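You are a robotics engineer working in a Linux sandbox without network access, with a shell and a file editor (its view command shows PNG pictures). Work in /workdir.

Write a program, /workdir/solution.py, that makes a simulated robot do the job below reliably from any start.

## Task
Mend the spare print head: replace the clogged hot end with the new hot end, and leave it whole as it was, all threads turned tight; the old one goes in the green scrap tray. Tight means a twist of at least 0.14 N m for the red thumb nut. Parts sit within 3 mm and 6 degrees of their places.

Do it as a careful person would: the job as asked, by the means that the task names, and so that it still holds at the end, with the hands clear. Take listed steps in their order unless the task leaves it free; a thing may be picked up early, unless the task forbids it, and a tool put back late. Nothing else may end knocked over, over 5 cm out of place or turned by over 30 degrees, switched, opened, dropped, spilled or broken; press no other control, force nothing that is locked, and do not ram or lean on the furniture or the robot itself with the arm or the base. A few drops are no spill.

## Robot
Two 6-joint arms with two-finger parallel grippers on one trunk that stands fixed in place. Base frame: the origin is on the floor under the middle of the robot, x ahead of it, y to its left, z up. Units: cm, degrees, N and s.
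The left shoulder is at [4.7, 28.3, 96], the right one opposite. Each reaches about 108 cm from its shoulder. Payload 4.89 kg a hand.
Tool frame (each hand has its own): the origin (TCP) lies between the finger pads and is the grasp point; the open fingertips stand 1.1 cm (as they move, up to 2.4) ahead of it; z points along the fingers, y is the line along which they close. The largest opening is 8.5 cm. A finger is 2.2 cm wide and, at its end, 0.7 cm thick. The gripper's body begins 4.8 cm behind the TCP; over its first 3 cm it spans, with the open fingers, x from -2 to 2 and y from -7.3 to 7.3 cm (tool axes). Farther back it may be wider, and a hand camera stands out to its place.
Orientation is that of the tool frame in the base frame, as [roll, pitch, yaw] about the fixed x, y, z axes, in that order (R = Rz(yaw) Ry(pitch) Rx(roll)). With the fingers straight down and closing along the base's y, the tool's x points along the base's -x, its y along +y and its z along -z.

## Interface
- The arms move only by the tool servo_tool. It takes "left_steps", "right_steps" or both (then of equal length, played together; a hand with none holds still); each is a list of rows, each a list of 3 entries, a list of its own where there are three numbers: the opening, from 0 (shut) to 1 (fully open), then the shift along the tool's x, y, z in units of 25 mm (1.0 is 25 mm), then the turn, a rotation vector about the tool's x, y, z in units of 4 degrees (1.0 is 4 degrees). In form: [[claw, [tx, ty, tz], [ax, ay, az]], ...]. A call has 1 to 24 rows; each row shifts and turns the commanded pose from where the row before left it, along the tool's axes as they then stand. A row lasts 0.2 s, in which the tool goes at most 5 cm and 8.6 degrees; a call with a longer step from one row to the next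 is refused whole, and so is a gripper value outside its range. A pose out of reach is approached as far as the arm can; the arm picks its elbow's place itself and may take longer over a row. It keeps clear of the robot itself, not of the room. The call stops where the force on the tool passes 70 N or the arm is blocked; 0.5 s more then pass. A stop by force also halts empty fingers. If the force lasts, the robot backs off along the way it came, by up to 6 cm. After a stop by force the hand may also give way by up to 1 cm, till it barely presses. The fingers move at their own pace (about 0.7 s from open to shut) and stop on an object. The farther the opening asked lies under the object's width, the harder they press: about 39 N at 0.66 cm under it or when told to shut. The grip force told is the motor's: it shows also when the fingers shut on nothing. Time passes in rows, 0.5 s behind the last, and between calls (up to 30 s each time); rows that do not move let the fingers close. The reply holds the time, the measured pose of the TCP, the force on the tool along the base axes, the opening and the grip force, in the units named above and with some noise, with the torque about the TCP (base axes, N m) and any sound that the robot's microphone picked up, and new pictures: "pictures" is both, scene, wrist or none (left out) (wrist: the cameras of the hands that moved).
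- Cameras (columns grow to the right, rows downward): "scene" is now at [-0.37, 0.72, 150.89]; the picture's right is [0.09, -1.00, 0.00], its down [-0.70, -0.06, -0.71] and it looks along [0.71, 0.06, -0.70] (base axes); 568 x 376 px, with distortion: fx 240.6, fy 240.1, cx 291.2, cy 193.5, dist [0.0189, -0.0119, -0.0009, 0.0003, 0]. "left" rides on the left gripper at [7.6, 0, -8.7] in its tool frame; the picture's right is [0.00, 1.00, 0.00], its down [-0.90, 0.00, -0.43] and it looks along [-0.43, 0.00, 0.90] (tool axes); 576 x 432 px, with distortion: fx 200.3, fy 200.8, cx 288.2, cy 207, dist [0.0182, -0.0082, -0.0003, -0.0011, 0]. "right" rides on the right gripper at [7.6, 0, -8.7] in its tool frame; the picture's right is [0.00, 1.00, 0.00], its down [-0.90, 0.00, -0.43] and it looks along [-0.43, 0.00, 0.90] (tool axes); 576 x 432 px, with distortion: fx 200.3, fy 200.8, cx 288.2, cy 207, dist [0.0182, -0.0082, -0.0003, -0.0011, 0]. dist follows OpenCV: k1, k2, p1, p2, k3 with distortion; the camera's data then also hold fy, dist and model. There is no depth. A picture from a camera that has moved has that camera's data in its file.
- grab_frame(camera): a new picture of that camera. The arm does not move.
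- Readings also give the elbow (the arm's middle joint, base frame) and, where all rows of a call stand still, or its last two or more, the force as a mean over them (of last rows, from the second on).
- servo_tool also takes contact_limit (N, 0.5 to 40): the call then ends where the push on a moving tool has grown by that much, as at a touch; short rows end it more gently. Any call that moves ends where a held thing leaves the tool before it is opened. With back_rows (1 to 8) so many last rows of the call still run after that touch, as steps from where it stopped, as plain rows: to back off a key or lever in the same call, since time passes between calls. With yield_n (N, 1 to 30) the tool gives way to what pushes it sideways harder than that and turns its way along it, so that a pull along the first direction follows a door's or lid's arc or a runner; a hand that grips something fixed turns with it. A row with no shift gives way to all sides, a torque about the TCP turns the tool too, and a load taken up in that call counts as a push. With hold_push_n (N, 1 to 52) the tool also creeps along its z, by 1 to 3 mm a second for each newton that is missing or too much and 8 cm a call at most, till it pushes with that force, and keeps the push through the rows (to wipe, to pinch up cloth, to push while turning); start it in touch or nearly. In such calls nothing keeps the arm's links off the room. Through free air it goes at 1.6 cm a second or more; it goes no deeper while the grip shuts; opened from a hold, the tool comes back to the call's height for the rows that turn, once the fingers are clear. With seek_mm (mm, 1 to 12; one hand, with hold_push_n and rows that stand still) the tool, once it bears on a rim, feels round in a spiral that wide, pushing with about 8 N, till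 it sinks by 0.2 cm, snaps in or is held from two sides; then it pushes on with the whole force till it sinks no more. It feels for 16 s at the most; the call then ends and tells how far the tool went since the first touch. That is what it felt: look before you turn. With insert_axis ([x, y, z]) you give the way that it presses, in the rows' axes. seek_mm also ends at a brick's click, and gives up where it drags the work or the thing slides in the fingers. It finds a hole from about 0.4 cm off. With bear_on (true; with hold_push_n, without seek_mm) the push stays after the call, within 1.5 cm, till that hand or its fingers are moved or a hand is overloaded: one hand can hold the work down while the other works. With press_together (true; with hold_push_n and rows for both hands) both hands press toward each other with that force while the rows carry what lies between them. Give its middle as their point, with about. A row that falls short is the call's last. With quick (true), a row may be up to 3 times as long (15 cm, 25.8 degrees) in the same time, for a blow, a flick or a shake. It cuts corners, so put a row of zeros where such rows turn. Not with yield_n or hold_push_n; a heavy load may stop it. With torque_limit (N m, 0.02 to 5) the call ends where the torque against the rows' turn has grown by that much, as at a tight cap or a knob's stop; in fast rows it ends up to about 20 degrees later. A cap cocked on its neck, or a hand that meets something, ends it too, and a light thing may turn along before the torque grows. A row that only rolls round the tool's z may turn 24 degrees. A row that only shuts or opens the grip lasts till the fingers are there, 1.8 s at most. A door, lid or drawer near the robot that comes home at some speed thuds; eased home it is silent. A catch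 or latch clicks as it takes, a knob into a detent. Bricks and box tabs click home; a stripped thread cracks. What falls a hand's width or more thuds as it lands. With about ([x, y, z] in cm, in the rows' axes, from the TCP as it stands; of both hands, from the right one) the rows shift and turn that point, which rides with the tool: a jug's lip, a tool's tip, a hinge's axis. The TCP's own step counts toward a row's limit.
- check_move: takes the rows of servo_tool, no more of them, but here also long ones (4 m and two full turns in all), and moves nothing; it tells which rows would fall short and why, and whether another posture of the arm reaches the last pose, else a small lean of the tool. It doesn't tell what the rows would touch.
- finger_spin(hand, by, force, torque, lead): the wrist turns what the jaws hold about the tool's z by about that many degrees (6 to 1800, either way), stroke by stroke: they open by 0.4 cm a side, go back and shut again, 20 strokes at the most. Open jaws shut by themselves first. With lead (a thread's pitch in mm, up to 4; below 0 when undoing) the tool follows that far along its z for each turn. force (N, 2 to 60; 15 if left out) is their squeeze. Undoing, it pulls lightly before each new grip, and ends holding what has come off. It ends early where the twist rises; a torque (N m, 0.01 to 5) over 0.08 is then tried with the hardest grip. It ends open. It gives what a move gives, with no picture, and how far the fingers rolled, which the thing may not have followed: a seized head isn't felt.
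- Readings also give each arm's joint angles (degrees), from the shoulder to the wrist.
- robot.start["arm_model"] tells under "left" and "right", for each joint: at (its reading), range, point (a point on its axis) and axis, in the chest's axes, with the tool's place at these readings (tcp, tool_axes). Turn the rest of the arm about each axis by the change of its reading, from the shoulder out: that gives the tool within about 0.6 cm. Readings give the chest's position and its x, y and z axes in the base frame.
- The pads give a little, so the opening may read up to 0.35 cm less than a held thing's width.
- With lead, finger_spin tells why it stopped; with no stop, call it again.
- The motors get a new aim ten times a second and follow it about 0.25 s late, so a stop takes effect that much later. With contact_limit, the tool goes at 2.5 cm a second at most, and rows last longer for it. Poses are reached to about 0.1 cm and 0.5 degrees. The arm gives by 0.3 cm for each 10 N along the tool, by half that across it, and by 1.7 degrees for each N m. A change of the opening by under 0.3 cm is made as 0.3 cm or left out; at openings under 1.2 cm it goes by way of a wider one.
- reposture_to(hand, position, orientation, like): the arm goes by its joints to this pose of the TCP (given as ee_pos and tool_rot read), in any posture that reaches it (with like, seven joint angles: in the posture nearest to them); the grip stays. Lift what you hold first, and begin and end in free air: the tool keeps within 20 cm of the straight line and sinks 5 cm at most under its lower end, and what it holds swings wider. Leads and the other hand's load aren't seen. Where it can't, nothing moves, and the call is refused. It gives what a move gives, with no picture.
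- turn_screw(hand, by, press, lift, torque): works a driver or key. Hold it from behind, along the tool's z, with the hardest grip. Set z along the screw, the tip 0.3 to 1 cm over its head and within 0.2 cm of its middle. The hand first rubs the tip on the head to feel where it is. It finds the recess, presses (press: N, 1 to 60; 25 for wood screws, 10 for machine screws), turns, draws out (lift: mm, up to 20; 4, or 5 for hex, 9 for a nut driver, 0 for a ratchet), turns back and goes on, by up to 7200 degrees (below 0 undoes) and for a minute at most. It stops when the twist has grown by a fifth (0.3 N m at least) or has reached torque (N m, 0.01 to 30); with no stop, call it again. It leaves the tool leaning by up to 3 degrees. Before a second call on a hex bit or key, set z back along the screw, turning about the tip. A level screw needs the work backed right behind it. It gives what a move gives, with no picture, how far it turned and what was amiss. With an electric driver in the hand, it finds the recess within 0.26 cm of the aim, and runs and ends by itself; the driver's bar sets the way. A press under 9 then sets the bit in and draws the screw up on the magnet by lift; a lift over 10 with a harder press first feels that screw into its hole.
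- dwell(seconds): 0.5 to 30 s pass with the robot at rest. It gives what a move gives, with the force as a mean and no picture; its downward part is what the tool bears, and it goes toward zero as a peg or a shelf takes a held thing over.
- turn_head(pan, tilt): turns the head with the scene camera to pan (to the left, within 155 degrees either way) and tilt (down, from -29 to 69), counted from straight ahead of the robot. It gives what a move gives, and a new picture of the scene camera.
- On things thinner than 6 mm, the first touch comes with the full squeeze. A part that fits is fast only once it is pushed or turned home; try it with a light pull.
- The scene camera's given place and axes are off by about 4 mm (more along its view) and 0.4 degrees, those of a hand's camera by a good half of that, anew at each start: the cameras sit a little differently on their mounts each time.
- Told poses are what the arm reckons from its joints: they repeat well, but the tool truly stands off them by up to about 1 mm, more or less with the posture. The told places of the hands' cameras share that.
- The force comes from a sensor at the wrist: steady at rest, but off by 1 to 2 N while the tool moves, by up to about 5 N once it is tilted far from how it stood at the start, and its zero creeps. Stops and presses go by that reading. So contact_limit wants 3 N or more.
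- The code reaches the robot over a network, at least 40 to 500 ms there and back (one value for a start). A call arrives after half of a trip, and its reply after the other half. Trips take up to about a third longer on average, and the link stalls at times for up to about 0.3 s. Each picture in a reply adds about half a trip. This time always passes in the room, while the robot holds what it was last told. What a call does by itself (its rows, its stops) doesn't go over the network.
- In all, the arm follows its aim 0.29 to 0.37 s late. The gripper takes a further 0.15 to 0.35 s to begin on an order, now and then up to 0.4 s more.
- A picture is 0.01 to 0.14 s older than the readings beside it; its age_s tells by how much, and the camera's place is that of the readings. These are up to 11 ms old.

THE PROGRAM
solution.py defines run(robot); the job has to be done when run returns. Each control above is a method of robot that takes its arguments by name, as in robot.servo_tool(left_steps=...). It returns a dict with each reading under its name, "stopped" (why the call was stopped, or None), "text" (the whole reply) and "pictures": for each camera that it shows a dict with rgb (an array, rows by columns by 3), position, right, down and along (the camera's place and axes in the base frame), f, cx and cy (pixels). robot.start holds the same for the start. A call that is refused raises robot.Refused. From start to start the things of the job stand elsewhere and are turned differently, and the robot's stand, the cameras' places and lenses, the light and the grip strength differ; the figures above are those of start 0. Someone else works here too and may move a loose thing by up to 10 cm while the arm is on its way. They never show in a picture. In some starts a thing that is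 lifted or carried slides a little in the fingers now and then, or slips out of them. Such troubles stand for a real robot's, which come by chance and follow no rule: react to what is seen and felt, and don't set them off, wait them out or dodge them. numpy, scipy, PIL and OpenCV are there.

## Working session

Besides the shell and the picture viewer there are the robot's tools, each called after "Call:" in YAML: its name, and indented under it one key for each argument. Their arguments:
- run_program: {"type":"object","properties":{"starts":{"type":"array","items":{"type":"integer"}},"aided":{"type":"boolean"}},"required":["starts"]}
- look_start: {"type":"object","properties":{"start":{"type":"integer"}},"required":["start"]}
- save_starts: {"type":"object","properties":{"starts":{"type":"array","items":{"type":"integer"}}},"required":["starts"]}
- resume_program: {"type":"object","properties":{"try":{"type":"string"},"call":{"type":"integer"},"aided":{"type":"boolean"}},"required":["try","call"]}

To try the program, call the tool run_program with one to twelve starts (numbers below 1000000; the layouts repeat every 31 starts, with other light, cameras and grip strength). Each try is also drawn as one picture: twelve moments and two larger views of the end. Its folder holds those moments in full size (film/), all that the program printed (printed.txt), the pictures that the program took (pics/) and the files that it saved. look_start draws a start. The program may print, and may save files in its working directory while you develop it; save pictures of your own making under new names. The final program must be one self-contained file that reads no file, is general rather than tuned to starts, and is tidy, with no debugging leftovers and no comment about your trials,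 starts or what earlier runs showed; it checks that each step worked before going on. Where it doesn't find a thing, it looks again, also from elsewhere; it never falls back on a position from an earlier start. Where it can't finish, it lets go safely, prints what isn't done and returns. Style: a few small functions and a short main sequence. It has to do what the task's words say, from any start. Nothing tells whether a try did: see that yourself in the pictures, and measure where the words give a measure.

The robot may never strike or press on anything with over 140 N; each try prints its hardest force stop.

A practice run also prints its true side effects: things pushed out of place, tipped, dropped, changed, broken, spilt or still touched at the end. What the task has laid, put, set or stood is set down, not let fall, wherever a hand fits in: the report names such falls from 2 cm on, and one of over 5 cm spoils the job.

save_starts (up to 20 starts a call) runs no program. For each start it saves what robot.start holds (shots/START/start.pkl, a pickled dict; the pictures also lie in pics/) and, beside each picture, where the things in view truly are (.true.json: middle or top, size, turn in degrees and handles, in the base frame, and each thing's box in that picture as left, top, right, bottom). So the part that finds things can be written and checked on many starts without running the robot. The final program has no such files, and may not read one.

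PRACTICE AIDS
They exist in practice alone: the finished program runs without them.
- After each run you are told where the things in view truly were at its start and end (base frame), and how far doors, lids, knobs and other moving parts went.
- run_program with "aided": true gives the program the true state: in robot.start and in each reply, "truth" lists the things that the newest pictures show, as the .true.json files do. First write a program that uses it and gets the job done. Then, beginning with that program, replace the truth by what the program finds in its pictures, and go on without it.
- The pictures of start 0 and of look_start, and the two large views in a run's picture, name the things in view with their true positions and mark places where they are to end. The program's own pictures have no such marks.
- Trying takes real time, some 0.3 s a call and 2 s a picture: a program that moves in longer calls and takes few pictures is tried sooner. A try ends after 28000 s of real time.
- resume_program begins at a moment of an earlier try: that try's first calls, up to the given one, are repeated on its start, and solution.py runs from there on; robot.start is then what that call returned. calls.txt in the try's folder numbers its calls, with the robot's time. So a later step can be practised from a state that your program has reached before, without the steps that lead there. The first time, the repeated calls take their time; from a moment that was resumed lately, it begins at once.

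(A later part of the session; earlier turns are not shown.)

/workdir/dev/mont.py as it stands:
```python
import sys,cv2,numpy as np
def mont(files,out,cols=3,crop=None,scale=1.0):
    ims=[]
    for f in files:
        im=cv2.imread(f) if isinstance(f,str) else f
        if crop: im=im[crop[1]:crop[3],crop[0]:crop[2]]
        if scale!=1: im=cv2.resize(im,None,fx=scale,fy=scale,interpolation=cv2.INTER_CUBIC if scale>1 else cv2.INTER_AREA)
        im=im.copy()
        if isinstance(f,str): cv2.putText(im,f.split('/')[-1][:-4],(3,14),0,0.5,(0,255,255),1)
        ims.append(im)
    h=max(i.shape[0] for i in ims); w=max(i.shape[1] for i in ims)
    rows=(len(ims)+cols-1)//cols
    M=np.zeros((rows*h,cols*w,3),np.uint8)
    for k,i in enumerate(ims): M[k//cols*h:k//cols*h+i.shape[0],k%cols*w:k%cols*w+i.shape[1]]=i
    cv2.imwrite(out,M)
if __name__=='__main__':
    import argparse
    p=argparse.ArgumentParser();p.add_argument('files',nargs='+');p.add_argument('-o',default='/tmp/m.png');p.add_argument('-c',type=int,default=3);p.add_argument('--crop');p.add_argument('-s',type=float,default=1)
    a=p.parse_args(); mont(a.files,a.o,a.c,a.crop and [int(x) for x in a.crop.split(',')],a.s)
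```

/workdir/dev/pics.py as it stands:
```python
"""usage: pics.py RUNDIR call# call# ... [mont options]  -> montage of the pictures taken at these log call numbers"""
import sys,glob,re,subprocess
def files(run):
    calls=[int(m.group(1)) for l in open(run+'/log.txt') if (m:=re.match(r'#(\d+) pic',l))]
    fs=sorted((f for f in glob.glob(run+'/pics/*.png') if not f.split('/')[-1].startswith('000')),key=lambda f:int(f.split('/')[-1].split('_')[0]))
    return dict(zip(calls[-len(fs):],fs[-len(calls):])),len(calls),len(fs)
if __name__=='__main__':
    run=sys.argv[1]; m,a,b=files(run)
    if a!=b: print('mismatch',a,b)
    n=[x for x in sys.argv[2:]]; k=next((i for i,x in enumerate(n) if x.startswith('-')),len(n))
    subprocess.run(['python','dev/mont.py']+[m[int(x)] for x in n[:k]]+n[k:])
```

Call:
run_program:
  starts: [61,64,66,71,78,85,89,62,67,72,75,80]

```text
start 61: the program ran to its end; ended at 1061 s after 476 calls; force stops 0; side effects: none; picture: runs/050_start61/film.png
truly, at the start (base frame, cm): spare print head middle [84.3, 10.6, 83.0], turned -43.0 degrees; new hot end middle [84.9, -3.3, 81.1], turned 158.0 degrees; fan shroud middle [85.5, 9.5, 83.6], turned -43.0 degrees; red thumb nut middle [83.1, 6.9, 85.7], turned -43.0 degrees; red thumb nut middle [88.0, 12.1, 85.7], turned -43.0 degrees; clogged hot end middle [86.0, 9.1, 83.0], turned -43.0 degrees; green scrap tray top [68.6, 18.4, 80.4], turned -45.0 degrees; green scrap tray middle [68.6, 18.4, 81.1], turned -45.0 degrees; cross screwdriver middle [70.0, 53.0, 92.5], turned 39.0 degrees; red spare gear middle [77.8, 33.2, 80.7], turned -5.0 degrees
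truly, at the end (base frame, cm): spare print head middle [84.2, 10.9, 83.0], turned -41.0 degrees; new hot end middle [85.9, 9.5, 83.0], turned -41.0 degrees; fan shroud middle [85.4, 9.9, 83.6], turned -40.0 degrees; red thumb nut middle [83.1, 7.1, 85.7], turned -179.0 degrees; red thumb nut middle [87.8, 12.6, 85.7], turned 176.0 degrees; clogged hot end middle [69.0, 17.9, 81.5], turned -45.0 degrees; green scrap tray top [68.6, 18.4, 80.4], turned -45.0 degrees; cross screwdriver middle [70.0, 53.0, 92.5], turned 39.0 degrees; wiping cloth middle [52.6, 69.3, 91.3], its own corners [[35.5, 69.5, 91.3], [51.6, 52.7, 91.4], [68.8, 68.9, 91.3], [52.7, 85.7, 91.3]], 100% lying open
truly, parts that move: dryer start button slides from 0 (shut) to 2 (open) mm: -0 at the start, -0 to -0 on the way, -0 at the end; dryer heat dial turns from 0 (shut) to 240 (open) degrees: 0 at the start, 0 to 0 on the way, 0 at the end
calls 476 time 1060.5 cpu 30

start 64: the program ran to its end; ended at 1070 s after 458 calls; force stops 0; side effects: none; picture: runs/050_start64/film.png
truly, at the start (base frame, cm): spare print head middle [81.2, 6.0, 83.0], turned -43.0 degrees; new hot end middle [79.8, -8.0, 81.1], turned -108.0 degrees; fan shroud middle [82.4, 4.9, 83.6], turned -43.0 degrees; red thumb nut middle [80.0, 2.2, 85.7], turned -43.0 degrees; red thumb nut middle [84.9, 7.5, 85.7], turned -43.0 degrees; green scrap tray top [61.5, 18.4, 80.4], turned -45.0 degrees; green scrap tray middle [61.5, 18.4, 81.1], turned -45.0 degrees; red spare gear middle [70.7, 33.2, 80.7], turned -5.0 degrees; yellow spare gear middle [77.8, 25.5, 80.7], turned -45.0 degrees; cross screwdriver middle [62.9, 53.0, 92.5], turned 39.0 degrees; blue spare gear middle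 [77.1, 31.8, 80.7], turned -25.0 degrees; yellow filament offcut middle [77.9, 36.9, 80.1], turned -37.0 degrees; printed case lid middle [85.9, 19.4, 80.8], turned -41.0 degrees; dryer heat dial middle [88.8, 28.7, 84.2], turned to 0.0 degrees (shut 0.0, open 240.0); dryer start button middle [93.9, 24.6, 84.5], slid to -0.0 (shut 0.0, open 0.2)
truly, at the end (base frame, cm): spare print head middle [81.0, 5.9, 83.0], turned -42.0 degrees; new hot end middle [82.6, 4.4, 83.0], turned -42.0 degrees; fan shroud middle [82.1, 4.8, 83.6], turned -42.0 degrees; red thumb nut middle [79.7, 2.1, 85.7], turned 175.0 degrees; red thumb nut middle [84.6, 7.4, 85.7], turned 180.0 degrees; clogged hot end middle [61.9, 18.0, 81.5], turned -45.0 degrees; green scrap tray top [61.5, 18.4, 80.4], turned -45.0 degrees; cross screwdriver middle [62.9, 53.0, 92.5], turned 39.0 degrees; wiping cloth middle [45.5, 69.3, 91.3], its own corners [[28.5, 69.5, 91.3], [44.6, 52.7, 91.4], [61.7, 68.9, 91.3], [45.6, 85.7, 91.3]], 100% lying open; green scrap tray middle [61.5, 18.4, 81.1], turned -45.0 degrees; red spare gear middle [70.7, 33.2, 80.7], turned -5.0 degrees
truly, parts that move: dryer heat dial turns from 0 (shut) to 240 (open) degrees: 0 at the start, 0 to 0 on the way, 0 at the end; dryer start button slides from 0 (shut) to 2 (open) mm: -0 at the start, -0 to -0 on the way, -0 at the end
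calls 458 time 1070.2 cpu 28

start 66: the program ran to its end; ended at 1109 s after 447 calls; force stops 0; side effects: none; picture: runs/050_start66/film.png
truly, at the start (base frame, cm): spare print head middle [81.5, 10.6, 83.0], turned 20.0 degrees; new hot end middle [74.0, 0.9, 81.1], turned -46.0 degrees; fan shroud middle [83.1, 11.1, 83.6], turned 20.0 degrees; red thumb nut middle [84.3, 7.7, 85.7], turned 20.0 degrees; red thumb nut middle [81.9, 14.5, 85.7], turned 20.0 degrees; clogged hot end middle [83.6, 11.3, 83.0], turned 20.0 degrees; green scrap tray top [65.1, 21.9, 80.4], turned -45.0 degrees; green scrap tray middle [65.1, 21.9, 81.1], turned -45.0 degrees; cross screwdriver middle [66.5, 56.6, 92.5], turned 39.0 degrees; red spare gear middle [74.2, 36.8, 80.7], turned -5.0 degrees
truly, at the end (base frame, cm): spare print head middle [80.4, 11.1, 83.0], turned 25.0 degrees; new hot end middle [82.4, 12.1, 83.0], turned 25.0 degrees; fan shroud middle [81.8, 11.8, 83.6], turned 25.0 degrees; red thumb nut middle [83.4, 8.5, 85.7], turned -96.0 degrees; red thumb nut middle [80.3, 15.0, 85.7], turned -108.0 degrees; clogged hot end middle [65.5, 21.6, 81.5], turned -45.0 degrees; green scrap tray top [65.1, 21.9, 80.4], turned -45.0 degrees; cross screwdriver middle [66.5, 56.6, 92.5], turned 39.0 degrees; green scrap tray middle [65.1, 21.9, 81.1], turned -45.0 degrees; wiping cloth middle [49.1, 72.8, 91.3], its own corners [[32.0, 73.1, 91.3], [48.1, 56.3, 91.4], [65.2, 72.4, 91.3], [49.1, 89.2, 91.3]], 100% lying open
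truly, parts that move: dryer start button slides from 0 (shut) to 2 (open) mm: -0 at the start, -0 to -0 on the way, -0 at the end; dryer heat dial turns from 0 (shut) to 240 (open) degrees: 0 at the start, 0 to 0 on the way, 0 at the end
calls 447 time 1108.7 cpu 27

start 71: the program ran to its end; ended at 1139 s after 478 calls; force stops 0; side effects: none; picture: runs/050_start71/film.png
truly, at the start (base frame, cm): spare print head middle [82.6, 3.7, 83.0], turned -50.0 degrees; new hot end middle [95.5, -9.6, 81.1], turned -176.0 degrees; fan shroud middle [83.6, 2.5, 83.6], turned -50.0 degrees; red thumb nut middle [80.9, 0.2, 85.7], turned -50.0 degrees; red thumb nut middle [86.4, 4.8, 85.7], turned -50.0 degrees; clogged hot end middle [84.0, 2.0, 83.0], turned -50.0 degrees; green scrap tray top [65.1, 14.8, 80.4], turned -45.0 degrees; cross screwdriver middle [66.5, 49.5, 92.5], turned 39.0 degrees; green scrap tray middle [65.1, 14.8, 81.1], turned -45.0 degrees; red spare gear middle [74.2, 29.7, 80.7], turned -5.0 degrees; blue spare gear middle [80.6, 28.3, 80.7], turned -25.0 degrees; yellow spare gear middle [81.3, 21.9, 80.7], turned -45.0 degrees; yellow filament offcut middle [81.4, 33.4, 80.1], turned -37.0 degrees; dryer heat dial middle [92.4, 25.2, 84.2], turned to 0.0 degrees (shut 0.0, open 240.0); printed case lid middle [89.4, 15.9, 80.8], turned -41.0 degrees; dryer start button middle [97.5, 21.1, 84.5], slid to -0.0 (shut 0.0, open 0.2)
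truly, at the end (base frame, cm): spare print head middle [82.2, 3.9, 83.0], turned -51.0 degrees; new hot end middle [83.7, 2.2, 83.0], turned -51.0 degrees; fan shroud middle [83.3, 2.6, 83.6], turned -51.0 degrees; red thumb nut middle [80.5, 0.3, 85.7], turned 171.0 degrees; red thumb nut middle [86.1, 4.9, 85.7], turned 158.0 degrees; clogged hot end middle [65.5, 14.4, 81.5], turned -45.0 degrees; green scrap tray top [65.1, 14.8, 80.4], turned -45.0 degrees; cross screwdriver middle [66.5, 49.5, 92.5], turned 39.0 degrees; wiping cloth middle [49.1, 65.8, 91.3], its own corners [[32.0, 66.0, 91.3], [48.1, 49.2, 91.4], [65.2, 65.4, 91.3], [49.1, 82.2, 91.3]], 100% lying open
truly, parts that move: dryer heat dial turns from 0 (shut) to 240 (open) degrees: 0 at the start, 0 to 0 on the way, 0 at the end; dryer start button slides from 0 (shut) to 2 (open) mm: -0 at the start, -0 to -0 on the way, -0 at the end
calls 478 time 1139.0 cpu 30

start 78: the program ran to its end; ended at 966 s after 469 calls; force stops 0; side effects: none; picture: runs/050_start78/film.png
truly, at the start (base frame, cm): spare print head middle [76.3, 3.3, 83.0], turned -38.0 degrees; new hot end middle [66.6, -5.2, 81.1], turned 137.0 degrees; fan shroud middle [77.6, 2.3, 83.6], turned -38.0 degrees; red thumb nut middle [75.3, -0.5, 85.7], turned -38.0 degrees; red thumb nut middle [79.8, 5.2, 85.7], turned -38.0 degrees; clogged hot end middle [78.0, 2.0, 83.0], turned -38.0 degrees; green scrap tray top [61.5, 11.3, 80.4], turned -45.0 degrees; cross screwdriver middle [62.9, 46.0, 92.5], turned 39.0 degrees; red spare gear middle [70.7, 26.2, 80.7], turned -5.0 degrees; blue spare gear middle [77.1, 24.7, 80.7], turned -25.0 degrees; yellow filament offcut middle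 [77.9, 29.9, 80.1], turned -37.0 degrees; yellow spare gear middle [77.8, 18.4, 80.7], turned -45.0 degrees; green scrap tray middle [61.5, 11.3, 81.1], turned -45.0 degrees; dryer heat dial middle [88.8, 21.7, 84.2], turned to 0.0 degrees (shut 0.0, open 240.0); dryer lid middle [98.7, 37.9, 92.0], turned to -0.0 degrees (shut 0.0, open 92.0); printed case lid middle [85.9, 12.4, 80.8], turned -41.0 degrees
truly, at the end (base frame, cm): spare print head middle [75.7, 3.3, 83.0], turned -29.0 degrees; new hot end middle [77.7, 2.2, 83.0], turned -29.0 degrees; fan shroud middle [77.1, 2.6, 83.6], turned -29.0 degrees; red thumb nut middle [75.3, -0.6, 85.7], turned -167.0 degrees; red thumb nut middle [78.9, 5.6, 85.7], turned -166.0 degrees; clogged hot end middle [62.0, 11.1, 81.5], turned -45.0 degrees; green scrap tray top [61.5, 11.3, 80.4], turned -45.0 degrees; cross screwdriver middle [62.9, 46.0, 92.5], turned 39.0 degrees; wiping cloth middle [45.5, 62.2, 91.3], its own corners [[28.5, 62.5, 91.3], [44.6, 45.6, 91.4], [61.7, 61.8, 91.3], [45.6, 78.6, 91.3]], 100% lying open
truly, parts that move: dryer heat dial turns from 0 (shut) to 240 (open) degrees: 0 at the start, 0 to 0 on the way, 0 at the end; dryer lid turns from 0 (shut) to 92 (open) degrees: -0 at the start, -0 to -0 on the way, -0 at the end; dryer start button slides from 0 (shut) to 2 (open) mm: -0 at the start, -0 to -0 on the way, -0 at the end
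put on: the thumb nut has slid in the fingers
calls 469 time 965.8 cpu 29

start 85: the program ran to its end; ended at 1235 s after 629 calls; force stops 0; side effects: none; picture: runs/050_start85/film.png
truly, at the start (base frame, cm): spare print head middle [83.8, 7.3, 83.0], turned -11.0 degrees; new hot end middle [96.9, -6.7, 81.1], turned 0.0 degrees; fan shroud middle [85.4, 7.0, 83.6], turned -11.0 degrees; red thumb nut middle [84.7, 3.5, 85.7], turned -11.0 degrees; red thumb nut middle [86.1, 10.6, 85.7], turned -11.0 degrees; clogged hot end middle [86.0, 6.9, 83.0], turned -11.0 degrees; green scrap tray top [68.6, 18.4, 80.4], turned -45.0 degrees; cross screwdriver middle [70.0, 53.0, 92.5], turned 39.0 degrees; red spare gear middle [77.8, 33.2, 80.7], turned -5.0 degrees; green scrap tray middle [68.6, 18.4, 81.1], turned -45.0 degrees; blue spare gear middle [84.1, 31.8, 80.7], turned -25.0 degrees; yellow filament offcut middle [85.0, 36.9, 80.1], turned -37.0 degrees; yellow spare gear middle [84.9, 25.5, 80.7], turned -45.0 degrees; wiping cloth middle [52.6, 69.3, 91.3], its own corners [[35.5, 69.5, 91.3], [51.6, 52.7, 91.4], [68.8, 68.9, 91.3], [52.7, 85.7, 91.3]], 100% lying open; dryer heat dial middle [95.9, 28.7, 84.2], turned to 0.0 degrees (shut 0.0, open 240.0); printed case lid middle [93.0, 19.4, 80.8], turned -41.0 degrees
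truly, at the end (base frame, cm): spare print head middle [82.3, 6.4, 83.0], turned 12.0 degrees; new hot end middle [84.5, 6.9, 83.0], turned 12.0 degrees; fan shroud middle [83.8, 6.7, 83.6], turned 12.0 degrees; red thumb nut middle [84.6, 3.2, 85.7], turned -124.0 degrees; red thumb nut middle [83.1, 10.3, 85.7], turned -121.0 degrees; clogged hot end middle [68.9, 18.0, 81.5], turned -45.0 degrees; green scrap tray top [68.6, 18.4, 80.4], turned -45.0 degrees; cross screwdriver middle [70.0, 53.0, 92.5], turned 39.0 degrees; wiping cloth middle [52.6, 69.3, 91.3], its own corners [[35.5, 69.5, 91.3], [51.6, 52.7, 91.4], [68.8, 68.9, 91.3], [52.7, 85.7, 91.3]], 100% lying open
truly, parts that move: dryer heat dial turns from 0 (shut) to 240 (open) degrees: 0 at the start, 0 to 0 on the way, 0 at the end; dryer start button slides from 0 (shut) to 2 (open) mm: -0 at the start, -0 to -0 on the way, -0 at the end
fetch: the fingers did not shut on the new hot end
put on: the print head was not found
put on: the print head was not found
put on: the thumb nut has slid in the fingers
calls 629 time 1235.2 cpu 57

start 89: the program ran to its end; ended at 1352 s after 605 calls; force stops 0; side effects: none; picture: runs/050_start89/film.png
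truly, at the start (base frame, cm): spare print head middle [81.5, 14.3, 83.0], turned -27.0 degrees; new hot end middle [96.3, 5.7, 81.1], turned 105.0 degrees; fan shroud middle [82.9, 13.6, 83.6], turned -27.0 degrees; red thumb nut middle [81.3, 10.4, 85.7], turned -27.0 degrees; red thumb nut middle [84.6, 16.8, 85.7], turned -27.0 degrees; clogged hot end middle [83.5, 13.3, 83.0], turned -27.0 degrees; green scrap tray top [68.6, 25.5, 80.4], turned -45.0 degrees; cross screwdriver middle [70.0, 60.1, 92.5], turned 39.0 degrees; green scrap tray middle [68.6, 25.5, 81.1], turned -45.0 degrees; red spare gear middle [77.8, 40.3, 80.7], turned -5.0 degrees; blue spare gear middle [84.1, 38.9, 80.7], turned -25.0 degrees; yellow spare gear middle [84.9, 32.5, 80.7], turned -45.0 degrees; dryer heat dial middle [95.9, 35.8, 84.2], turned to 0.0 degrees (shut 0.0, open 240.0); printed case lid middle [93.0, 26.5, 80.8], turned -41.0 degrees; dryer start button middle [101.0, 31.7, 84.5], slid to -0.0 (shut 0.0, open 0.2)
truly, at the end (base frame, cm): spare print head middle [82.2, 13.9, 83.0], turned -34.0 degrees; new hot end middle [84.0, 12.7, 83.0], turned -34.0 degrees; fan shroud middle [83.5, 12.9, 83.6], turned -33.0 degrees; red thumb nut middle [81.5, 10.0, 85.7], turned -172.0 degrees; red thumb nut middle [85.6, 15.9, 85.7], turned -171.0 degrees; clogged hot end middle [69.2, 25.1, 81.5], turned -45.0 degrees; green scrap tray top [68.6, 25.5, 80.4], turned -45.0 degrees; green scrap tray middle [68.6, 25.5, 81.1], turned -45.0 degrees
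truly, parts that move: dryer heat dial turns from 0 (shut) to 240 (open) degrees: 0 at the start, 0 to 0 on the way, 0 at the end; dryer start button slides from 0 (shut) to 2 (open) mm: -0 at the start, -0 to -0 on the way, -0 at the end
fetch: the fingers did not shut on the new hot end
fetch: the new hot end slipped out of the fingers
fetch: the new hot end slipped out of the fingers
put on: the fan shroud has slid in the fingers
put on: the thumb nut has slid in the fingers
calls 605 time 1351.8 cpu 40

start 62: the program ran to its end; ended at 1289 s after 667 calls; force stops 0; side effects: none; picture: runs/050_start62/film.png
truly, at the start (base frame, cm): spare print head middle [74.9, -3.9, 83.0], turned -62.0 degrees; new hot end middle [87.7, -9.8, 81.1], turned 175.0 degrees; fan shroud middle [75.7, -5.4, 83.6], turned -62.0 degrees; red thumb nut middle [72.5, -7.1, 85.7], turned -62.0 degrees; red thumb nut middle [78.8, -3.7, 85.7], turned -62.0 degrees; clogged hot end middle [75.9, -5.9, 83.0], turned -62.0 degrees; green scrap tray top [61.5, 11.3, 80.4], turned -45.0 degrees; green scrap tray middle [61.5, 11.3, 81.1], turned -45.0 degrees; cross screwdriver middle [62.9, 46.0, 92.5], turned 39.0 degrees; red spare gear middle [70.7, 26.2, 80.7], turned -5.0 degrees; blue spare gear middle [77.1, 24.7, 80.7], turned -25.0 degrees; yellow spare gear middle [77.8, 18.4, 80.7], turned -45.0 degrees; yellow filament offcut middle [77.9, 29.9, 80.1], turned -37.0 degrees; dryer heat dial middle [88.8, 21.7, 84.2], turned to 0.0 degrees (shut 0.0, open 240.0); printed case lid middle [85.9, 12.4, 80.8], turned -41.0 degrees; dryer start button middle [93.9, 17.6, 84.5], slid to -0.0 (shut 0.0, open 0.2)
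truly, at the end (base frame, cm): spare print head middle [74.9, -3.9, 83.0], turned -62.0 degrees; new hot end middle [87.7, -9.8, 81.1], turned 175.0 degrees; fan shroud middle [75.7, -5.4, 83.6], turned -62.0 degrees; red thumb nut middle [72.5, -7.1, 85.7], turned -62.0 degrees; red thumb nut middle [78.8, -3.7, 85.7], turned -62.0 degrees; clogged hot end middle [75.9, -5.9, 83.0], turned -62.0 degrees; green scrap tray top [61.5, 11.3, 80.4], turned -45.0 degrees; cross screwdriver middle [62.9, 46.0, 92.5], turned 39.0 degrees; wiping cloth middle [45.5, 62.2, 91.3], its own corners [[28.5, 62.5, 91.3], [44.6, 45.6, 91.4], [61.7, 61.8, 91.3], [45.6, 78.6, 91.3]], 100% lying open
truly, parts that move: dryer heat dial turns from 0 (shut) to 240 (open) degrees: 0 at the start, 0 to 0 on the way, 0 at the end; dryer start button slides from 0 (shut) to 2 (open) mm: -0 at the start, -0 to -0 on the way, -0 at the end
fetch: the new hot end was not found
fetch: the new hot end was not found
fetch: the new hot end was not found
fetch: the new hot end was not found
fetch: the new hot end was not found
fetch: the new hot end was not found
fetch: the new hot end was not found
fetch: the new hot end was not found
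fetch: the new hot end was not found
fetch: the new hot end was not found
fetch: the new hot end was not found
fetch: the new hot end was not found
Not done: fetch new hot end
Not done: take off thumb nut
Not done: take off thumb nut
Not done: take off fan shroud
Not done: scrap clogged hot end
Not done: put on new hot end
Not done: put on fan shroud
Not done: put on thumb nut
Not done: put on thumb nut
calls 667 time 1289.1 cpu 68

start 67: the program ran to its end; ended at 991 s after 494 calls; force stops 0; side effects: none; picture: runs/050_start67/film.png
truly, at the start (base frame, cm): spare print head middle [87.9, -9.1, 83.0], turned -60.0 degrees; new hot end middle [74.8, -11.8, 81.1], turned 171.0 degrees; fan shroud middle [88.7, -10.5, 83.6], turned -60.0 degrees; red thumb nut middle [85.6, -12.3, 85.7], turned -60.0 degrees; green scrap tray top [68.6, 4.3, 80.4], turned -45.0 degrees; cross screwdriver middle [70.0, 38.9, 92.5], turned 39.0 degrees; green scrap tray middle [68.6, 4.3, 81.1], turned -45.0 degrees; red spare gear middle [77.8, 19.1, 80.7], turned -5.0 degrees
truly, at the end (base frame, cm): spare print head middle [84.4, -10.7, 83.0], turned -61.0 degrees; new hot end middle [85.5, -12.7, 83.0], turned -60.0 degrees; fan shroud middle [85.2, -12.2, 83.6], turned -61.0 degrees; red thumb nut middle [82.0, -13.9, 85.7], turned 159.0 degrees; red thumb nut middle [88.3, -10.4, 85.7], turned 167.0 degrees; clogged hot end middle [68.9, 3.9, 81.5], turned -45.0 degrees; green scrap tray top [68.6, 4.3, 80.4], turned -45.0 degrees; wiping cloth middle [52.6, 55.2, 91.3], its own corners [[35.5, 55.4, 91.3], [51.6, 38.6, 91.4], [68.8, 54.8, 91.3], [52.6, 71.6, 91.3]], 100% lying open; cross screwdriver middle [70.0, 38.9, 92.5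], turned 39.0 degrees
truly, parts that move: dryer start button slides from 0 (shut) to 2 (open) mm: -0 at the start, -0 to -0 on the way, -0 at the end; dryer heat dial turns from 0 (shut) to 240 (open) degrees: 0 at the start, 0 to 0 on the way, 0 at the end
put on: the new hot end slipped out of the fingers
calls 494 time 990.8 cpu 32

start 72: the program ran to its end; ended at 891 s after 449 calls; force stops 0; side effects: none; picture: runs/050_start72/film.png
truly, at the start (base frame, cm): spare print head middle [81.9, -2.2, 83.0], turned -49.0 degrees; new hot end middle [93.8, -12.4, 81.1], turned -4.0 degrees; fan shroud middle [82.9, -3.5, 83.6], turned -49.0 degrees; red thumb nut middle [80.2, -5.8, 85.7], turned -49.0 degrees; red thumb nut middle [85.7, -1.1, 85.7], turned -49.0 degrees; green scrap tray top [68.6, 11.3, 80.4], turned -45.0 degrees; cross screwdriver middle [70.0, 46.0, 92.5], turned 39.0 degrees; green scrap tray middle [68.6, 11.3, 81.1], turned -45.0 degrees; red spare gear middle [77.8, 26.2, 80.7], turned -5.0 degrees; wiping cloth middle [52.6, 62.3, 91.3], its own corners [[35.5, 62.5, 91.3], [51.6, 45.7, 91.4], [68.8, 61.9, 91.3], [52.6, 78.7, 91.3]], 100% lying open
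truly, at the end (base frame, cm): spare print head middle [80.7, -3.1, 83.0], turned -48.0 degrees; new hot end middle [82.2, -4.7, 83.0], turned -47.0 degrees; fan shroud middle [81.8, -4.2, 83.6], turned -48.0 degrees; red thumb nut middle [79.2, -6.7, 85.7], turned 169.0 degrees; red thumb nut middle [84.5, -1.9, 85.7], turned 167.0 degrees; clogged hot end middle [69.0, 10.9, 81.5], turned -45.0 degrees; green scrap tray top [68.6, 11.3, 80.4], turned -45.0 degrees; cross screwdriver middle [70.0, 46.0, 92.5], turned 39.0 degrees; wiping cloth middle [52.6, 62.3, 91.3], its own corners [[35.5, 62.5, 91.3], [51.6, 45.7, 91.4], [68.8, 61.9, 91.3], [52.6, 78.7, 91.3]], 100% lying open
truly, parts that move: dryer heat dial turns from 0 (shut) to 240 (open) degrees: 0 at the start, 0 to 0 on the way, 0 at the end; dryer start button slides from 0 (shut) to 2 (open) mm: -0 at the start, -0 to -0 on the way, -0 at the end
calls 449 time 891.1 cpu 27

start 75: the program ran to its end; ended at 980 s after 460 calls; force stops 0; side effects: none; picture: runs/050_start75/film.png
truly, at the start (base frame, cm): spare print head middle [74.1, -0.4, 83.0], turned -13.0 degrees; new hot end middle [86.7, -7.3, 81.1], turned -107.0 degrees; fan shroud middle [75.8, -0.8, 83.6], turned -13.0 degrees; red thumb nut middle [74.9, -4.3, 85.7], turned -13.0 degrees; red thumb nut middle [76.6, 2.7, 85.7], turned -13.0 degrees; clogged hot end middle [76.3, -1.0, 83.0], turned -13.0 degrees; green scrap tray top [61.5, 11.3, 80.4], turned -45.0 degrees; cross screwdriver middle [62.9, 46.0, 92.5], turned 39.0 degrees; red spare gear middle [70.7, 26.2, 80.7], turned -5.0 degrees; blue spare gear middle [77.1, 24.7, 80.7], turned -25.0 degrees; green scrap tray middle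 [61.5, 11.3, 81.1], turned -45.0 degrees; yellow spare gear middle [77.8, 18.4, 80.7], turned -45.0 degrees; yellow filament offcut middle [77.9, 29.9, 80.1], turned -37.0 degrees; dryer heat dial middle [88.8, 21.7, 84.2], turned to 0.0 degrees (shut 0.0, open 240.0); printed case lid middle [85.9, 12.4, 80.8], turned -41.0 degrees; dryer start button middle [93.9, 17.6, 84.5], slid to -0.0 (shut 0.0, open 0.2)
truly, at the end (base frame, cm): spare print head middle [73.6, -0.6, 83.0], turned -16.0 degrees; new hot end middle [75.8, -1.2, 83.0], turned -16.0 degrees; fan shroud middle [75.2, -1.0, 83.6], turned -17.0 degrees; red thumb nut middle [74.2, -4.5, 85.7], turned -153.0 degrees; red thumb nut middle [76.2, 2.4, 85.7], turned -155.0 degrees; clogged hot end middle [61.9, 10.8, 81.5], turned -45.0 degrees; green scrap tray top [61.5, 11.3, 80.4], turned -45.0 degrees; cross screwdriver middle [62.9, 46.0, 92.5], turned 39.0 degrees; wiping cloth middle [45.5, 62.2, 91.3], its own corners [[28.5, 62.5, 91.3], [44.6, 45.6, 91.4], [61.7, 61.8, 91.3], [45.6, 78.6, 91.3]], 100% lying open
truly, parts that move: dryer heat dial turns from 0 (shut) to 240 (open) degrees: 0 at the start, 0 to 0 on the way, 0 at the end; dryer start button slides from 0 (shut) to 2 (open) mm: -0 at the start, -0 to -0 on the way, -0 at the end
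put on: the fingers did not shut on the new hot end
calls 460 time 979.9 cpu 28

start 80: the program ran to its end; ended at 994 s after 467 calls; force stops 0; side effects: none; picture: runs/050_start80/film.png
truly, at the start (base frame, cm): spare print head middle [83.5, -9.0, 83.0], turned -44.0 degrees; new hot end middle [87.9, 4.4, 81.1], turned 107.0 degrees; fan shroud middle [84.7, -10.1, 83.6], turned -44.0 degrees; red thumb nut middle [82.2, -12.7, 85.7], turned -44.0 degrees; red thumb nut middle [87.2, -7.6, 85.7], turned -44.0 degrees; green scrap tray top [72.1, 7.8, 80.4], turned -45.0 degrees; green scrap tray middle [72.1, 7.8, 81.1], turned -45.0 degrees; cross screwdriver middle [73.5, 42.5, 92.5], turned 39.0 degrees; red spare gear middle [81.3, 22.7, 80.7], turned -5.0 degrees; blue spare gear middle [87.7, 21.2, 80.7], turned -25.0 degrees; yellow spare gear middle [88.4, 14.9, 80.7], turned -45.0 degrees
truly, at the end (base frame, cm): spare print head middle [83.3, -9.2, 83.0], turned -44.0 degrees; new hot end middle [84.9, -10.8, 83.0], turned -45.0 degrees; fan shroud middle [84.5, -10.3, 83.6], turned -45.0 degrees; red thumb nut middle [82.0, -12.9, 85.7], turned 178.0 degrees; red thumb nut middle [87.0, -7.8, 85.7], turned 178.0 degrees; clogged hot end middle [72.5, 7.3, 81.5], turned -45.0 degrees; green scrap tray top [72.1, 7.8, 80.4], turned -45.0 degrees; wiping cloth middle [56.1, 58.7, 91.3], its own corners [[39.0, 58.9, 91.3], [55.2, 42.1, 91.4], [72.3, 58.3, 91.3], [56.2, 75.1, 91.3]], 100% lying open; cross screwdriver middle [73.5, 42.5, 92.5], turned 39.0 degrees
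truly, parts that move: dryer heat dial turns from 0 (shut) to 240 (open) degrees: 0 at the start, 0 to 0 on the way, 0 at the end; dryer start button slides from 0 (shut) to 2 (open) mm: -0 at the start, -0 to -0 on the way, -0 at the end
calls 467 time 994.1 cpu 29
```

```bash
cd /workdir && grep -v "^drift" runs/050_start62/log.txt | sed -n 20,75p | cut -c1-220; grep -c "edge touch" runs/050*/log.txt | tr '\n' ' '
```

```text
cand print head [(0.95, [75.6, -5.5, 80.0, 300.0])]
inspect print head [ 75.47  -5.48  80.   298.21] [0.99, 0.98, 0.97, 0.93]
#15 t21.6 r n1  [74.08, -2.9, 91.51] [179.8, -0.3, -61.7] j6 -98.2 w 8.52 F [0.7, -0.3, 0.2] Mz -0.01  aim [-0.03  0.07 -0.01]
#16 pic right
cand print head [(0.95, [75.5, -5.2, 80.0, 300.0])]
inspect print head [ 75.47  -5.45  80.   298.15] [0.99, 0.99, 0.97, 0.97]
#17 t23.1 r n1  [74.08, -2.76, 91.56] [180.0, 0.2, -61.7] j6 -98.2 w 8.52 F [0.5, -0.2, 0.1] Mz 0.0  aim [-0.02 -0.04 -0.06]
#18 pic right
cand print head [(0.95, [75.5, -5.4, 80.0, 300.0])]
inspect print head [ 75.49  -5.47  80.   298.14] [0.99, 0.99, 0.97, 0.97]
#19 t26.5 r n10  [78.59, -3.73, 90.56] [180.0, 0.1, 118.0] j6 80.4 w 0.0 F [-0.1, -0.2, -0.5] Mz -0.02  aim [ 0.07 -0.04  0.04]
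#20 t27.4 r n1  [78.59, -3.74, 90.59] [179.9, 0.2, 118.1] j6 80.4 w 0.0 F [-0.3, -0.7, -0.4] Mz -0.01  aim [ 0.04 -0.01 -0.01]
#21 t28.3 r n1 {'contact_limit': 3.5} [78.71, -3.76, 90.59] [179.9, 0.2, 118.1] j6 80.3 w 0.0 F [-0.6, -0.3, -0.3] Mz -0.01  aim [-0.05 -0.01  0.03]
#22 t32.2 r n21 {'contact_limit': 3.5} [78.71, -3.82, 89.33] [179.9, 0.1, 118.1] j6 80.3 w 0.0 F [0.2, -0.3, 0.9] Mz -0.01 stopped in row 17 (right hand): the force on the tool changed by as much as was asked; the comman
height thumb nut -0.49
#23 t33.1 r n1  [78.7, -3.8, 90.56] [-179.9, 0.0, 118.1] j6 80.2 w 0.0 F [0.4, -0.3, -0.5] Mz -0.01  aim [ 0.01 -0.02  0.04]
#24 t35.8 r n10  [73.33, -1.45, 91.61] [-179.9, -0.1, -62.0] j6 -96.8 w 8.48 F [0.2, -0.8, 0.1] Mz -0.01  aim [ 0.04 -0.05  0.  ]
#25 pic right
#26 t37.9 r n6  [78.07, -3.0, 91.64] [179.9, 0.0, -151.7] j6 -9.3 w 8.52 F [0.0, 0.0, 0.0] Mz 0.0  aim [ 0.04  0.06 -0.03]
#27 pic right
#28 t40.0 r n6  [76.63, -7.66, 91.63] [179.8, -0.1, 118.4] j6 77.7 w 8.52 F [0.4, 0.1, -0.4] Mz -0.01  aim [ 0.04 -0.02 -0.02]
#29 pic right
#30 t42.0 r n6  [72.08, -6.39, 91.59] [-179.7, 0.0, 30.3] j6 167.6 w 8.52 F [0.4, 0.5, 0.2] Mz 0.0  aim [-0.07  0.02  0.02]
#31 pic right
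calibrate 12 [-0.16 -0.15  0.14 -0.23 -0.07 -0.01  0.22  0.01 -0.05] [0.09 0.15 0.33]
#32 t44.3 r n7  [74.2, -7.98, 106.02] [179.8, 0.3, 57.9] j6 138.6 w 8.48 F [-0.2, -0.3, 0.0] Mz -0.02  aim [-0.09 -0.02  0.09]
#33 pic right
#34 t46.4 r n6  [77.87, -7.45, 106.18] [-179.9, 0.1, 138.2] j6 57.9 w 8.52 F [0.2, -0.3, -0.3] Mz 0.0  aim [ 0.06 -0.02 -0.07]
#35 pic right
#36 t48.6 r n7  [76.41, -2.45, 106.08] [179.9, 0.0, -102.2] j6 -58.0 w 8.48 F [0.5, -0.3, -0.5] Mz -0.01  aim [-0.07 -0.08  0.03]
#37 pic right
#38 t50.7 r n6  [72.92, -4.35, 106.18] [-179.8, 0.2, -22.0] j6 -138.8 w 8.48 F [0.6, 0.1, -0.2] Mz 0.0  aim [ 0.01  0.02 -0.07]
#39 pic right
cand scrap tray [(0.96, [61.6, 11.0, 80.1, 320.0])]
#40 t54.6 r n15  [66.93, 6.59, 91.56] [-179.9, 0.1, 139.8] j6 68.9 w 8.52 F [0.8, 0.0, -0.1] Mz 0.0  aim [ 0.01 -0.06  0.05]
#41 pic right
cand scrap tray [(0.97, [61.6, 11.3, 80.1, 315.0])]
inspect scrap tray [ 61.58  11.29  80.11 315.  ] [0.95, 0.97, 0.99, 0.36]
STEP fetch new hot end
#42 t57.6 r n10  [74.12, -8.09, 106.12] [-179.6, -0.1, 57.9] j6 138.3 w 8.52 F [-0.1, -0.2, 0.0] Mz -0.01  aim [-0.01  0.09 -0.01]
#43 pic right
#44 t59.6 r n6  [77.88, -7.51, 106.12] [179.9, 0.0, 137.9] j6 58.1 w 8.52 F [-0.4, -0.2, 0.2] Mz 0.0  aim [ 0.05  0.04 -0.01]
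#45 pic right
#46 t61.9 r n7  [76.41, -2.49, 106.07] [-179.9, -0.3, -102.4] j6 -57.7 w 8.48 F [0.3, -0.7, -0.3] Mz -0.01  aim [-0.07 -0.04  0.04]
#47 pic right
#48 t64.0 r n6  [72.94, -4.35, 106.07] [179.9, -0.2, -21.9] j6 -138.7 w 8.48 F [0.7, 0.1, -0.2] Mz -0.02  aim [-0.01  0.02  0.04]
#49 pic right
cand new hot end [(0.88, [86.1, -9.5, 80.1, 300.0])]
#50 t66.0 r n6  [80.91, -4.77, 91.59] [179.9, 0.1, -41.9] j6 -120.9 w 8.52 F [-0.6, -0.3, -0.2] Mz 0.01  aim [-0.02 -0.07  0.02]
#51 pic right
cand new hot end [(0.97, [86.1, -9.5, 80.1, 300.0])]
#52 t67.5 r n3  [86.12, -9.53, 91.63] [179.9, 0.1, -41.8] j6 -125.0 w 8.52 F [0.6, 0.0, -0.8] Mz 0.0  aim [-0.01  0.02 -0.02]
#53 pic right
#54 t69.8 r n7  [86.09, -9.54, 91.59] [179.8, 0.2, -167.1] j6 0.2 w 8.52 F [-0.4, 0.2, -0.3] Mz 0.01  aim [0.02 0.03 0.02]
#55 pic right
#56 t72.0 r n7  [86.09, -9.55, 91.59] [179.9, 0.0, 68.2] j6 125.0 w 8.52 F [0.0, 0.0, -0.1] Mz 0.0  aim [0.02 0.04 0.02]
runs/050_start61/log.txt:0 runs/050_start62/log.txt:0 runs/050_start64/log.txt:0 runs/050_start66/log.txt:0 runs/050_start67/log.txt:0 runs/050_start71/log.txt:0 runs/050_start72/log.txt:0 runs/050_start75/log.txt:0 runs/050_start78/log.txt:0 runs/050_start80/log.txt:0 runs/050_start85/log.txt:0 runs/050_start89/log.txt:0 
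```

```bash
cd /workdir && grep -n "cand print head\|TROUBLE\|inspect print" runs/050_start85/log.txt | cut -c1-200 | sed -n 1,70p
```

```text
3:cand print head [(0.76, [86.5, 7.0, 80.0, -10.0]), (0.48, [100.0, -44.5, 80.0, 130.0]), (0.48, [86.0, 24.5, 80.0, -40.0])]
9:cand print head [(0.92, [85.6, 7.0, 80.0, -10.0])]
10:inspect print head [ 85.65   6.73  80.   -11.45] [0.99, 0.99, 0.99, 0.98]
14:cand print head [(0.93, [85.6, 7.0, 80.0, -10.0])]
15:inspect print head [ 85.61   6.7   80.   -11.5 ] [0.99, 0.99, 0.99, 0.99]
19:cand print head [(0.93, [85.6, 7.0, 80.0, -10.0])]
20:inspect print head [ 85.62   6.72  80.   -11.45] [0.99, 0.99, 0.99, 0.99]
31:cand print head [(0.93, [85.3, 6.7, 80.0, -0.0])]
32:inspect print head [85.49  6.48 80.    0.39] [0.99, 0.99, 0.98, 0.99]
117:TROUBLE the fingers did not shut on the new hot end
203:cand print head [(0.93, [84.9, 7.1, 80.0, -0.0])]
204:inspect print head [85.22  6.77 79.96  0.37] [0.99, 0.99, 0.98, 0.99]
222:cand print head [(0.93, [84.9, 7.1, 80.0, 0.0])]
223:inspect print head [85.23  6.76 79.96  0.35] [0.99, 0.99, 0.99, 0.99]
266:cand print head [(0.92, [84.9, 6.8, 80.0, -0.0])]
267:inspect print head [85.22  6.76 79.96  1.55] [0.99, 0.99, 0.98, 0.99]
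283:cand print head [(0.92, [85.2, 7.1, 80.0, 5.0])]
284:inspect print head [85.21  6.75 79.96  1.6 ] [0.99, 0.99, 0.99, 0.99]
302:cand print head [(0.92, [85.2, 7.1, 80.0, 5.0])]
303:inspect print head [85.2   6.76 79.96  1.64] [0.99, 0.99, 0.98, 0.99]
346:cand print head [(0.92, [84.3, 7.1, 80.0, 15.0])]
347:inspect print head [84.46  6.67 79.96 11.7 ] [0.99, 0.99, 0.98, 0.99]
363:cand print head [(0.9, [84.2, 7.0, 80.0, 15.0])]
364:inspect print head [84.46  6.59 79.96 11.09] [0.99, 0.99, 0.98, 0.99]
381:cand print head [(0.9, [84.2, 6.9, 80.0, 15.0])]
382:inspect print head [84.45  6.6  79.96 11.1 ] [0.99, 0.99, 0.98, 0.99]
403:cand print head [(0.94, [84.4, 6.9, 80.0, 15.0])]
404:inspect print head [84.46  6.58 79.96 11.11] [0.99, 0.99, 0.98, 0.99]
453:cand print head [(0.94, [84.5, 6.6, 80.0, 10.0])]
454:inspect print head [84.43  6.61 79.96 11.06] [0.99, 0.99, 0.99, 0.99]
480:cand print head [(0.94, [84.4, 6.9, 80.0, 10.0])]
481:inspect print head [84.45  6.86 79.96 10.86] [0.99, 0.99, 0.99, 0.99]
507:cand print head [(0.93, [84.4, 6.9, 80.0, 10.0])]
508:inspect print head [84.44  6.88 79.96 10.84] [1.0, 0.99, 0.99, 0.99]
518:cand print head [(0.94, [84.4, 6.9, 80.0, 10.0])]
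519:inspect print head [84.41  6.83 79.96 10.81] [0.99, 0.99, 0.98, 0.99]
543:cand print head [(0.89, [84.1, 7.5, 80.0, 15.0])]
544:inspect print head None [0.99, 0.96, 0.99, 0.99]
548:cand print head [(0.88, [84.1, 7.5, 80.0, 15.0])]
549:inspect print head None [0.99, 0.96, 0.99, 0.95]
553:cand print head [(0.88, [84.1, 7.5, 80.0, 15.0])]
554:inspect print head None [0.99, 0.96, 0.99, 0.96]
567:cand print head []
568:cand print head []
569:cand print head []
570:cand print head [(0.94, [84.4, 6.9, 80.0, 10.0])]
574:cand print head [(0.89, [84.1, 7.5, 80.0, 15.0])]
575:inspect print head None [0.99, 0.95, 0.99, 0.99]
579:cand print head [(0.87, [84.1, 7.5, 80.0, 15.0])]
580:inspect print head None [0.99, 0.96, 0.99, 0.93]
584:cand print head [(0.87, [84.1, 7.5, 80.0, 15.0])]
585:inspect print head None [0.99, 0.96, 0.99, 0.93]
586:cand print head [(0.89, [84.4, 6.9, 80.0, 10.0])]
587:cand print head [(0.85, [84.4, 6.9, 80.0, 10.0]), (0.75, [54.4, 6.9, 80.0, -20.0])]
591:cand print head []
592:cand print head [(0.91, [84.4, 6.9, 80.0, 10.0])]
593:cand print head [(0.94, [84.4, 6.9, 80.0, 10.0]), (0.74, [59.8, 1.5, 80.0, 40.0])]
597:cand print head []
610:cand print head []
611:cand print head []
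612:cand print head []
613:cand print head []
614:cand print head []
615:cand print head []
616:cand print head [(0.74, [84.4, 8.2, 80.0, 20.0])]
617:cand print head []
630:cand print head []
631:cand print head []
632:cand print head []
633:cand print head []
```

```bash
cd /workdir && grep "^fit\|^cand new" runs/050_start62/log.txt | head -12 | cut -c1-220; python dev/pics.py runs/050_start62 51 53 55 57 -c 2; cp /tmp/m.png /tmp/m62.png; sed -n 520,556p runs/050_start85/log.txt | grep -v drift | cut -c1-200
```

```text
cand new hot end [(0.88, [86.1, -9.5, 80.1, 300.0])]
cand new hot end [(0.97, [86.1, -9.5, 80.1, 300.0])]
fit new hot end [0.84 0.3 ] [87.19 -9.74 81.43] up [ 0.08 -0.06  1.  ] [ 55.42  60.43  55.67 236.66]
cand new hot end [(0.86, [86.1, -9.5, 80.1, 300.0])]
cand new hot end [(0.88, [86.1, -9.2, 80.1, 300.0]), (0.64, [77.2, 24.3, 80.1, 300.0])]
cand new hot end [(0.96, [77.2, 24.8, 80.1, 300.0])]
fit new hot end [0.5 0. ] [77.87 24.9  81.68] up [-0.36 -0.1  -0.93] [340.44 374.41 340.04 411.62]
cand new hot end [(0.88, [86.1, -9.5, 80.1, 300.0]), (0.64, [77.2, 24.3, 80.1, 300.0])]
cand new hot end [(0.88, [86.1, -9.5, 80.1, 300.0])]
cand new hot end [(0.86, [86.1, -9.5, 80.1, 300.0]), (0.5, [94.8, 9.6, 80.1, 300.0])]
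cand new hot end [(0.72, [97.7, 9.0, 80.1, 300.0])]
fit new hot end [0.4  0.03] [96.29 10.09 81.97] up [0.19 0.43 0.88] [744.94 780.27 752.   823.81]
grip fan shroud (90, -12)
#342 t663.0 l n13  [84.76, -5.5, 90.74] [179.9, 11.9, -165.1] j6 39.0 w 5.8 F [0.9, 0.4, 0.3] Mz 0.0  aim [-0.01 -0.   -0.  ]
#343 t666.7 l n15 {'contact_limit': 3.5} [84.77, -5.48, 85.59] [-179.9, 11.9, -165.1] j6 38.9 w 5.8 F [-0.4, 0.2, 0.5] Mz 0.0  aim [-0.02 -0.02 -0.07]
#344 t668.8 l n1  [84.77, -5.47, 85.59] [-179.9, 11.9, -165.1] j6 38.9 w 4.0 F [-0.2, 0.5, 0.3] Mz -0.02  aim [-0.01 -0.02 -0.04]
#345 pic left
grip_error fan shroud [-0.01 -0.02  0.  ] [0.96]
#346 t670.6 l n4  [84.78, -5.48, 92.93] [-180.0, 11.9, -165.1] j6 38.9 w 4.0 F [0.1, 0.0, -0.6] Mz -0.01  aim [-0.02 -0.01 -0.07]
#347 t673.8 l n12  [84.31, 7.29, 92.92] [179.8, 12.2, 101.1] j6 -66.7 w 4.0 F [0.1, -1.4, -1.0] Mz -0.01  aim [-0.01  0.01 -0.03]
#348 pic left
grip_error fan shroud [0.04 0.01 0.  ] [0.71]
follow [0.02 0.04 0.   0.  ] [0.99, 0.29, 0.98, 0.37]
#349 t675.4 l n4 {'contact_limit': 3.5} [84.29, 7.37, 91.94] [179.9, 12.2, 100.6] j6 -67.2 w 4.0 F [0.3, -1.1, -1.2] Mz 0.0  aim [ 0.   -0.02 -0.  ]
settled [-0.    0.02  4.75]
#350 t680.9 l n24 {'contact_limit': 4.0} [84.34, 7.33, 87.32] [179.9, 12.2, 100.6] j6 -67.2 w 4.0 F [0.1, -0.8, -0.7] Mz 0.02  aim [-0.05  0.02 -0.05]
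#351 t682.0 l n3 {'contact_limit': 4.0} [84.33, 7.31, 87.21] [179.9, 12.1, 100.7] j6 -67.2 w 4.0 F [0.1, -1.2, 0.5] Mz 0.03 stopped in row 3 (left hand): the force on the tool changed by as much as wa
seat fan shroud [ 0.04 -0.04  0.02]
#352 t683.3 l n1  [84.33, 7.31, 87.21] [179.9, 12.1, 100.7] j6 -67.2 w 5.2 F [0.0, -0.7, 0.0] Mz 0.01  aim [0. 0. 0.]
#353 t684.4 l n2  [84.32, 7.34, 90.54] [179.9, 12.1, 100.7] j6 -67.2 w 5.2 F [-0.1, -0.7, -0.8] Mz -0.02  aim [ 0.01 -0.03  0.02]
#354 t686.3 l n6  [81.48, 6.25, 91.46] [-179.9, 0.0, 11.0] j6 -152.9 w 8.48 F [0.8, -0.6, 0.0] Mz -0.02  aim [0.01 0.05 0.  ]
#355 pic left
cand print head [(0.89, [84.1, 7.5, 80.0, 15.0])]
inspect print head None [0.99, 0.96, 0.99, 0.99]
#356 t688.2 l n1  [81.28, 6.67, 91.48] [-179.9, 0.0, 15.0] j6 -149.1 w 8.48 F [-0.4, -0.4, -0.7] Mz -0.01  aim [-0.04  0.01 -0.02]
#357 pic left
cand print head [(0.88, [84.1, 7.5, 80.0, 15.0])]
inspect print head None [0.99, 0.96, 0.99, 0.95]
#358 t689.9 l n1  [81.27, 6.65, 91.46] [-179.9, 0.1, 14.9] j6 -149.2 w 8.48 F [-0.4, -0.3, -0.7] Mz -0.01  aim [-0.03  0.03  0.  ]
#359 pic left
cand print head [(0.88, [84.1, 7.5, 80.0, 15.0])]
inspect print head None [0.99, 0.96, 0.99, 0.96]
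#360 t692.6 l n6  [81.24, 5.77, 105.99] [179.3, -0.6, 24.7] j6 -138.8 w 8.48 F [0.1, -0.3, -0.7] Mz -0.02  aim [ 0.04 -0.04 -0.03]
#361 pic left
```

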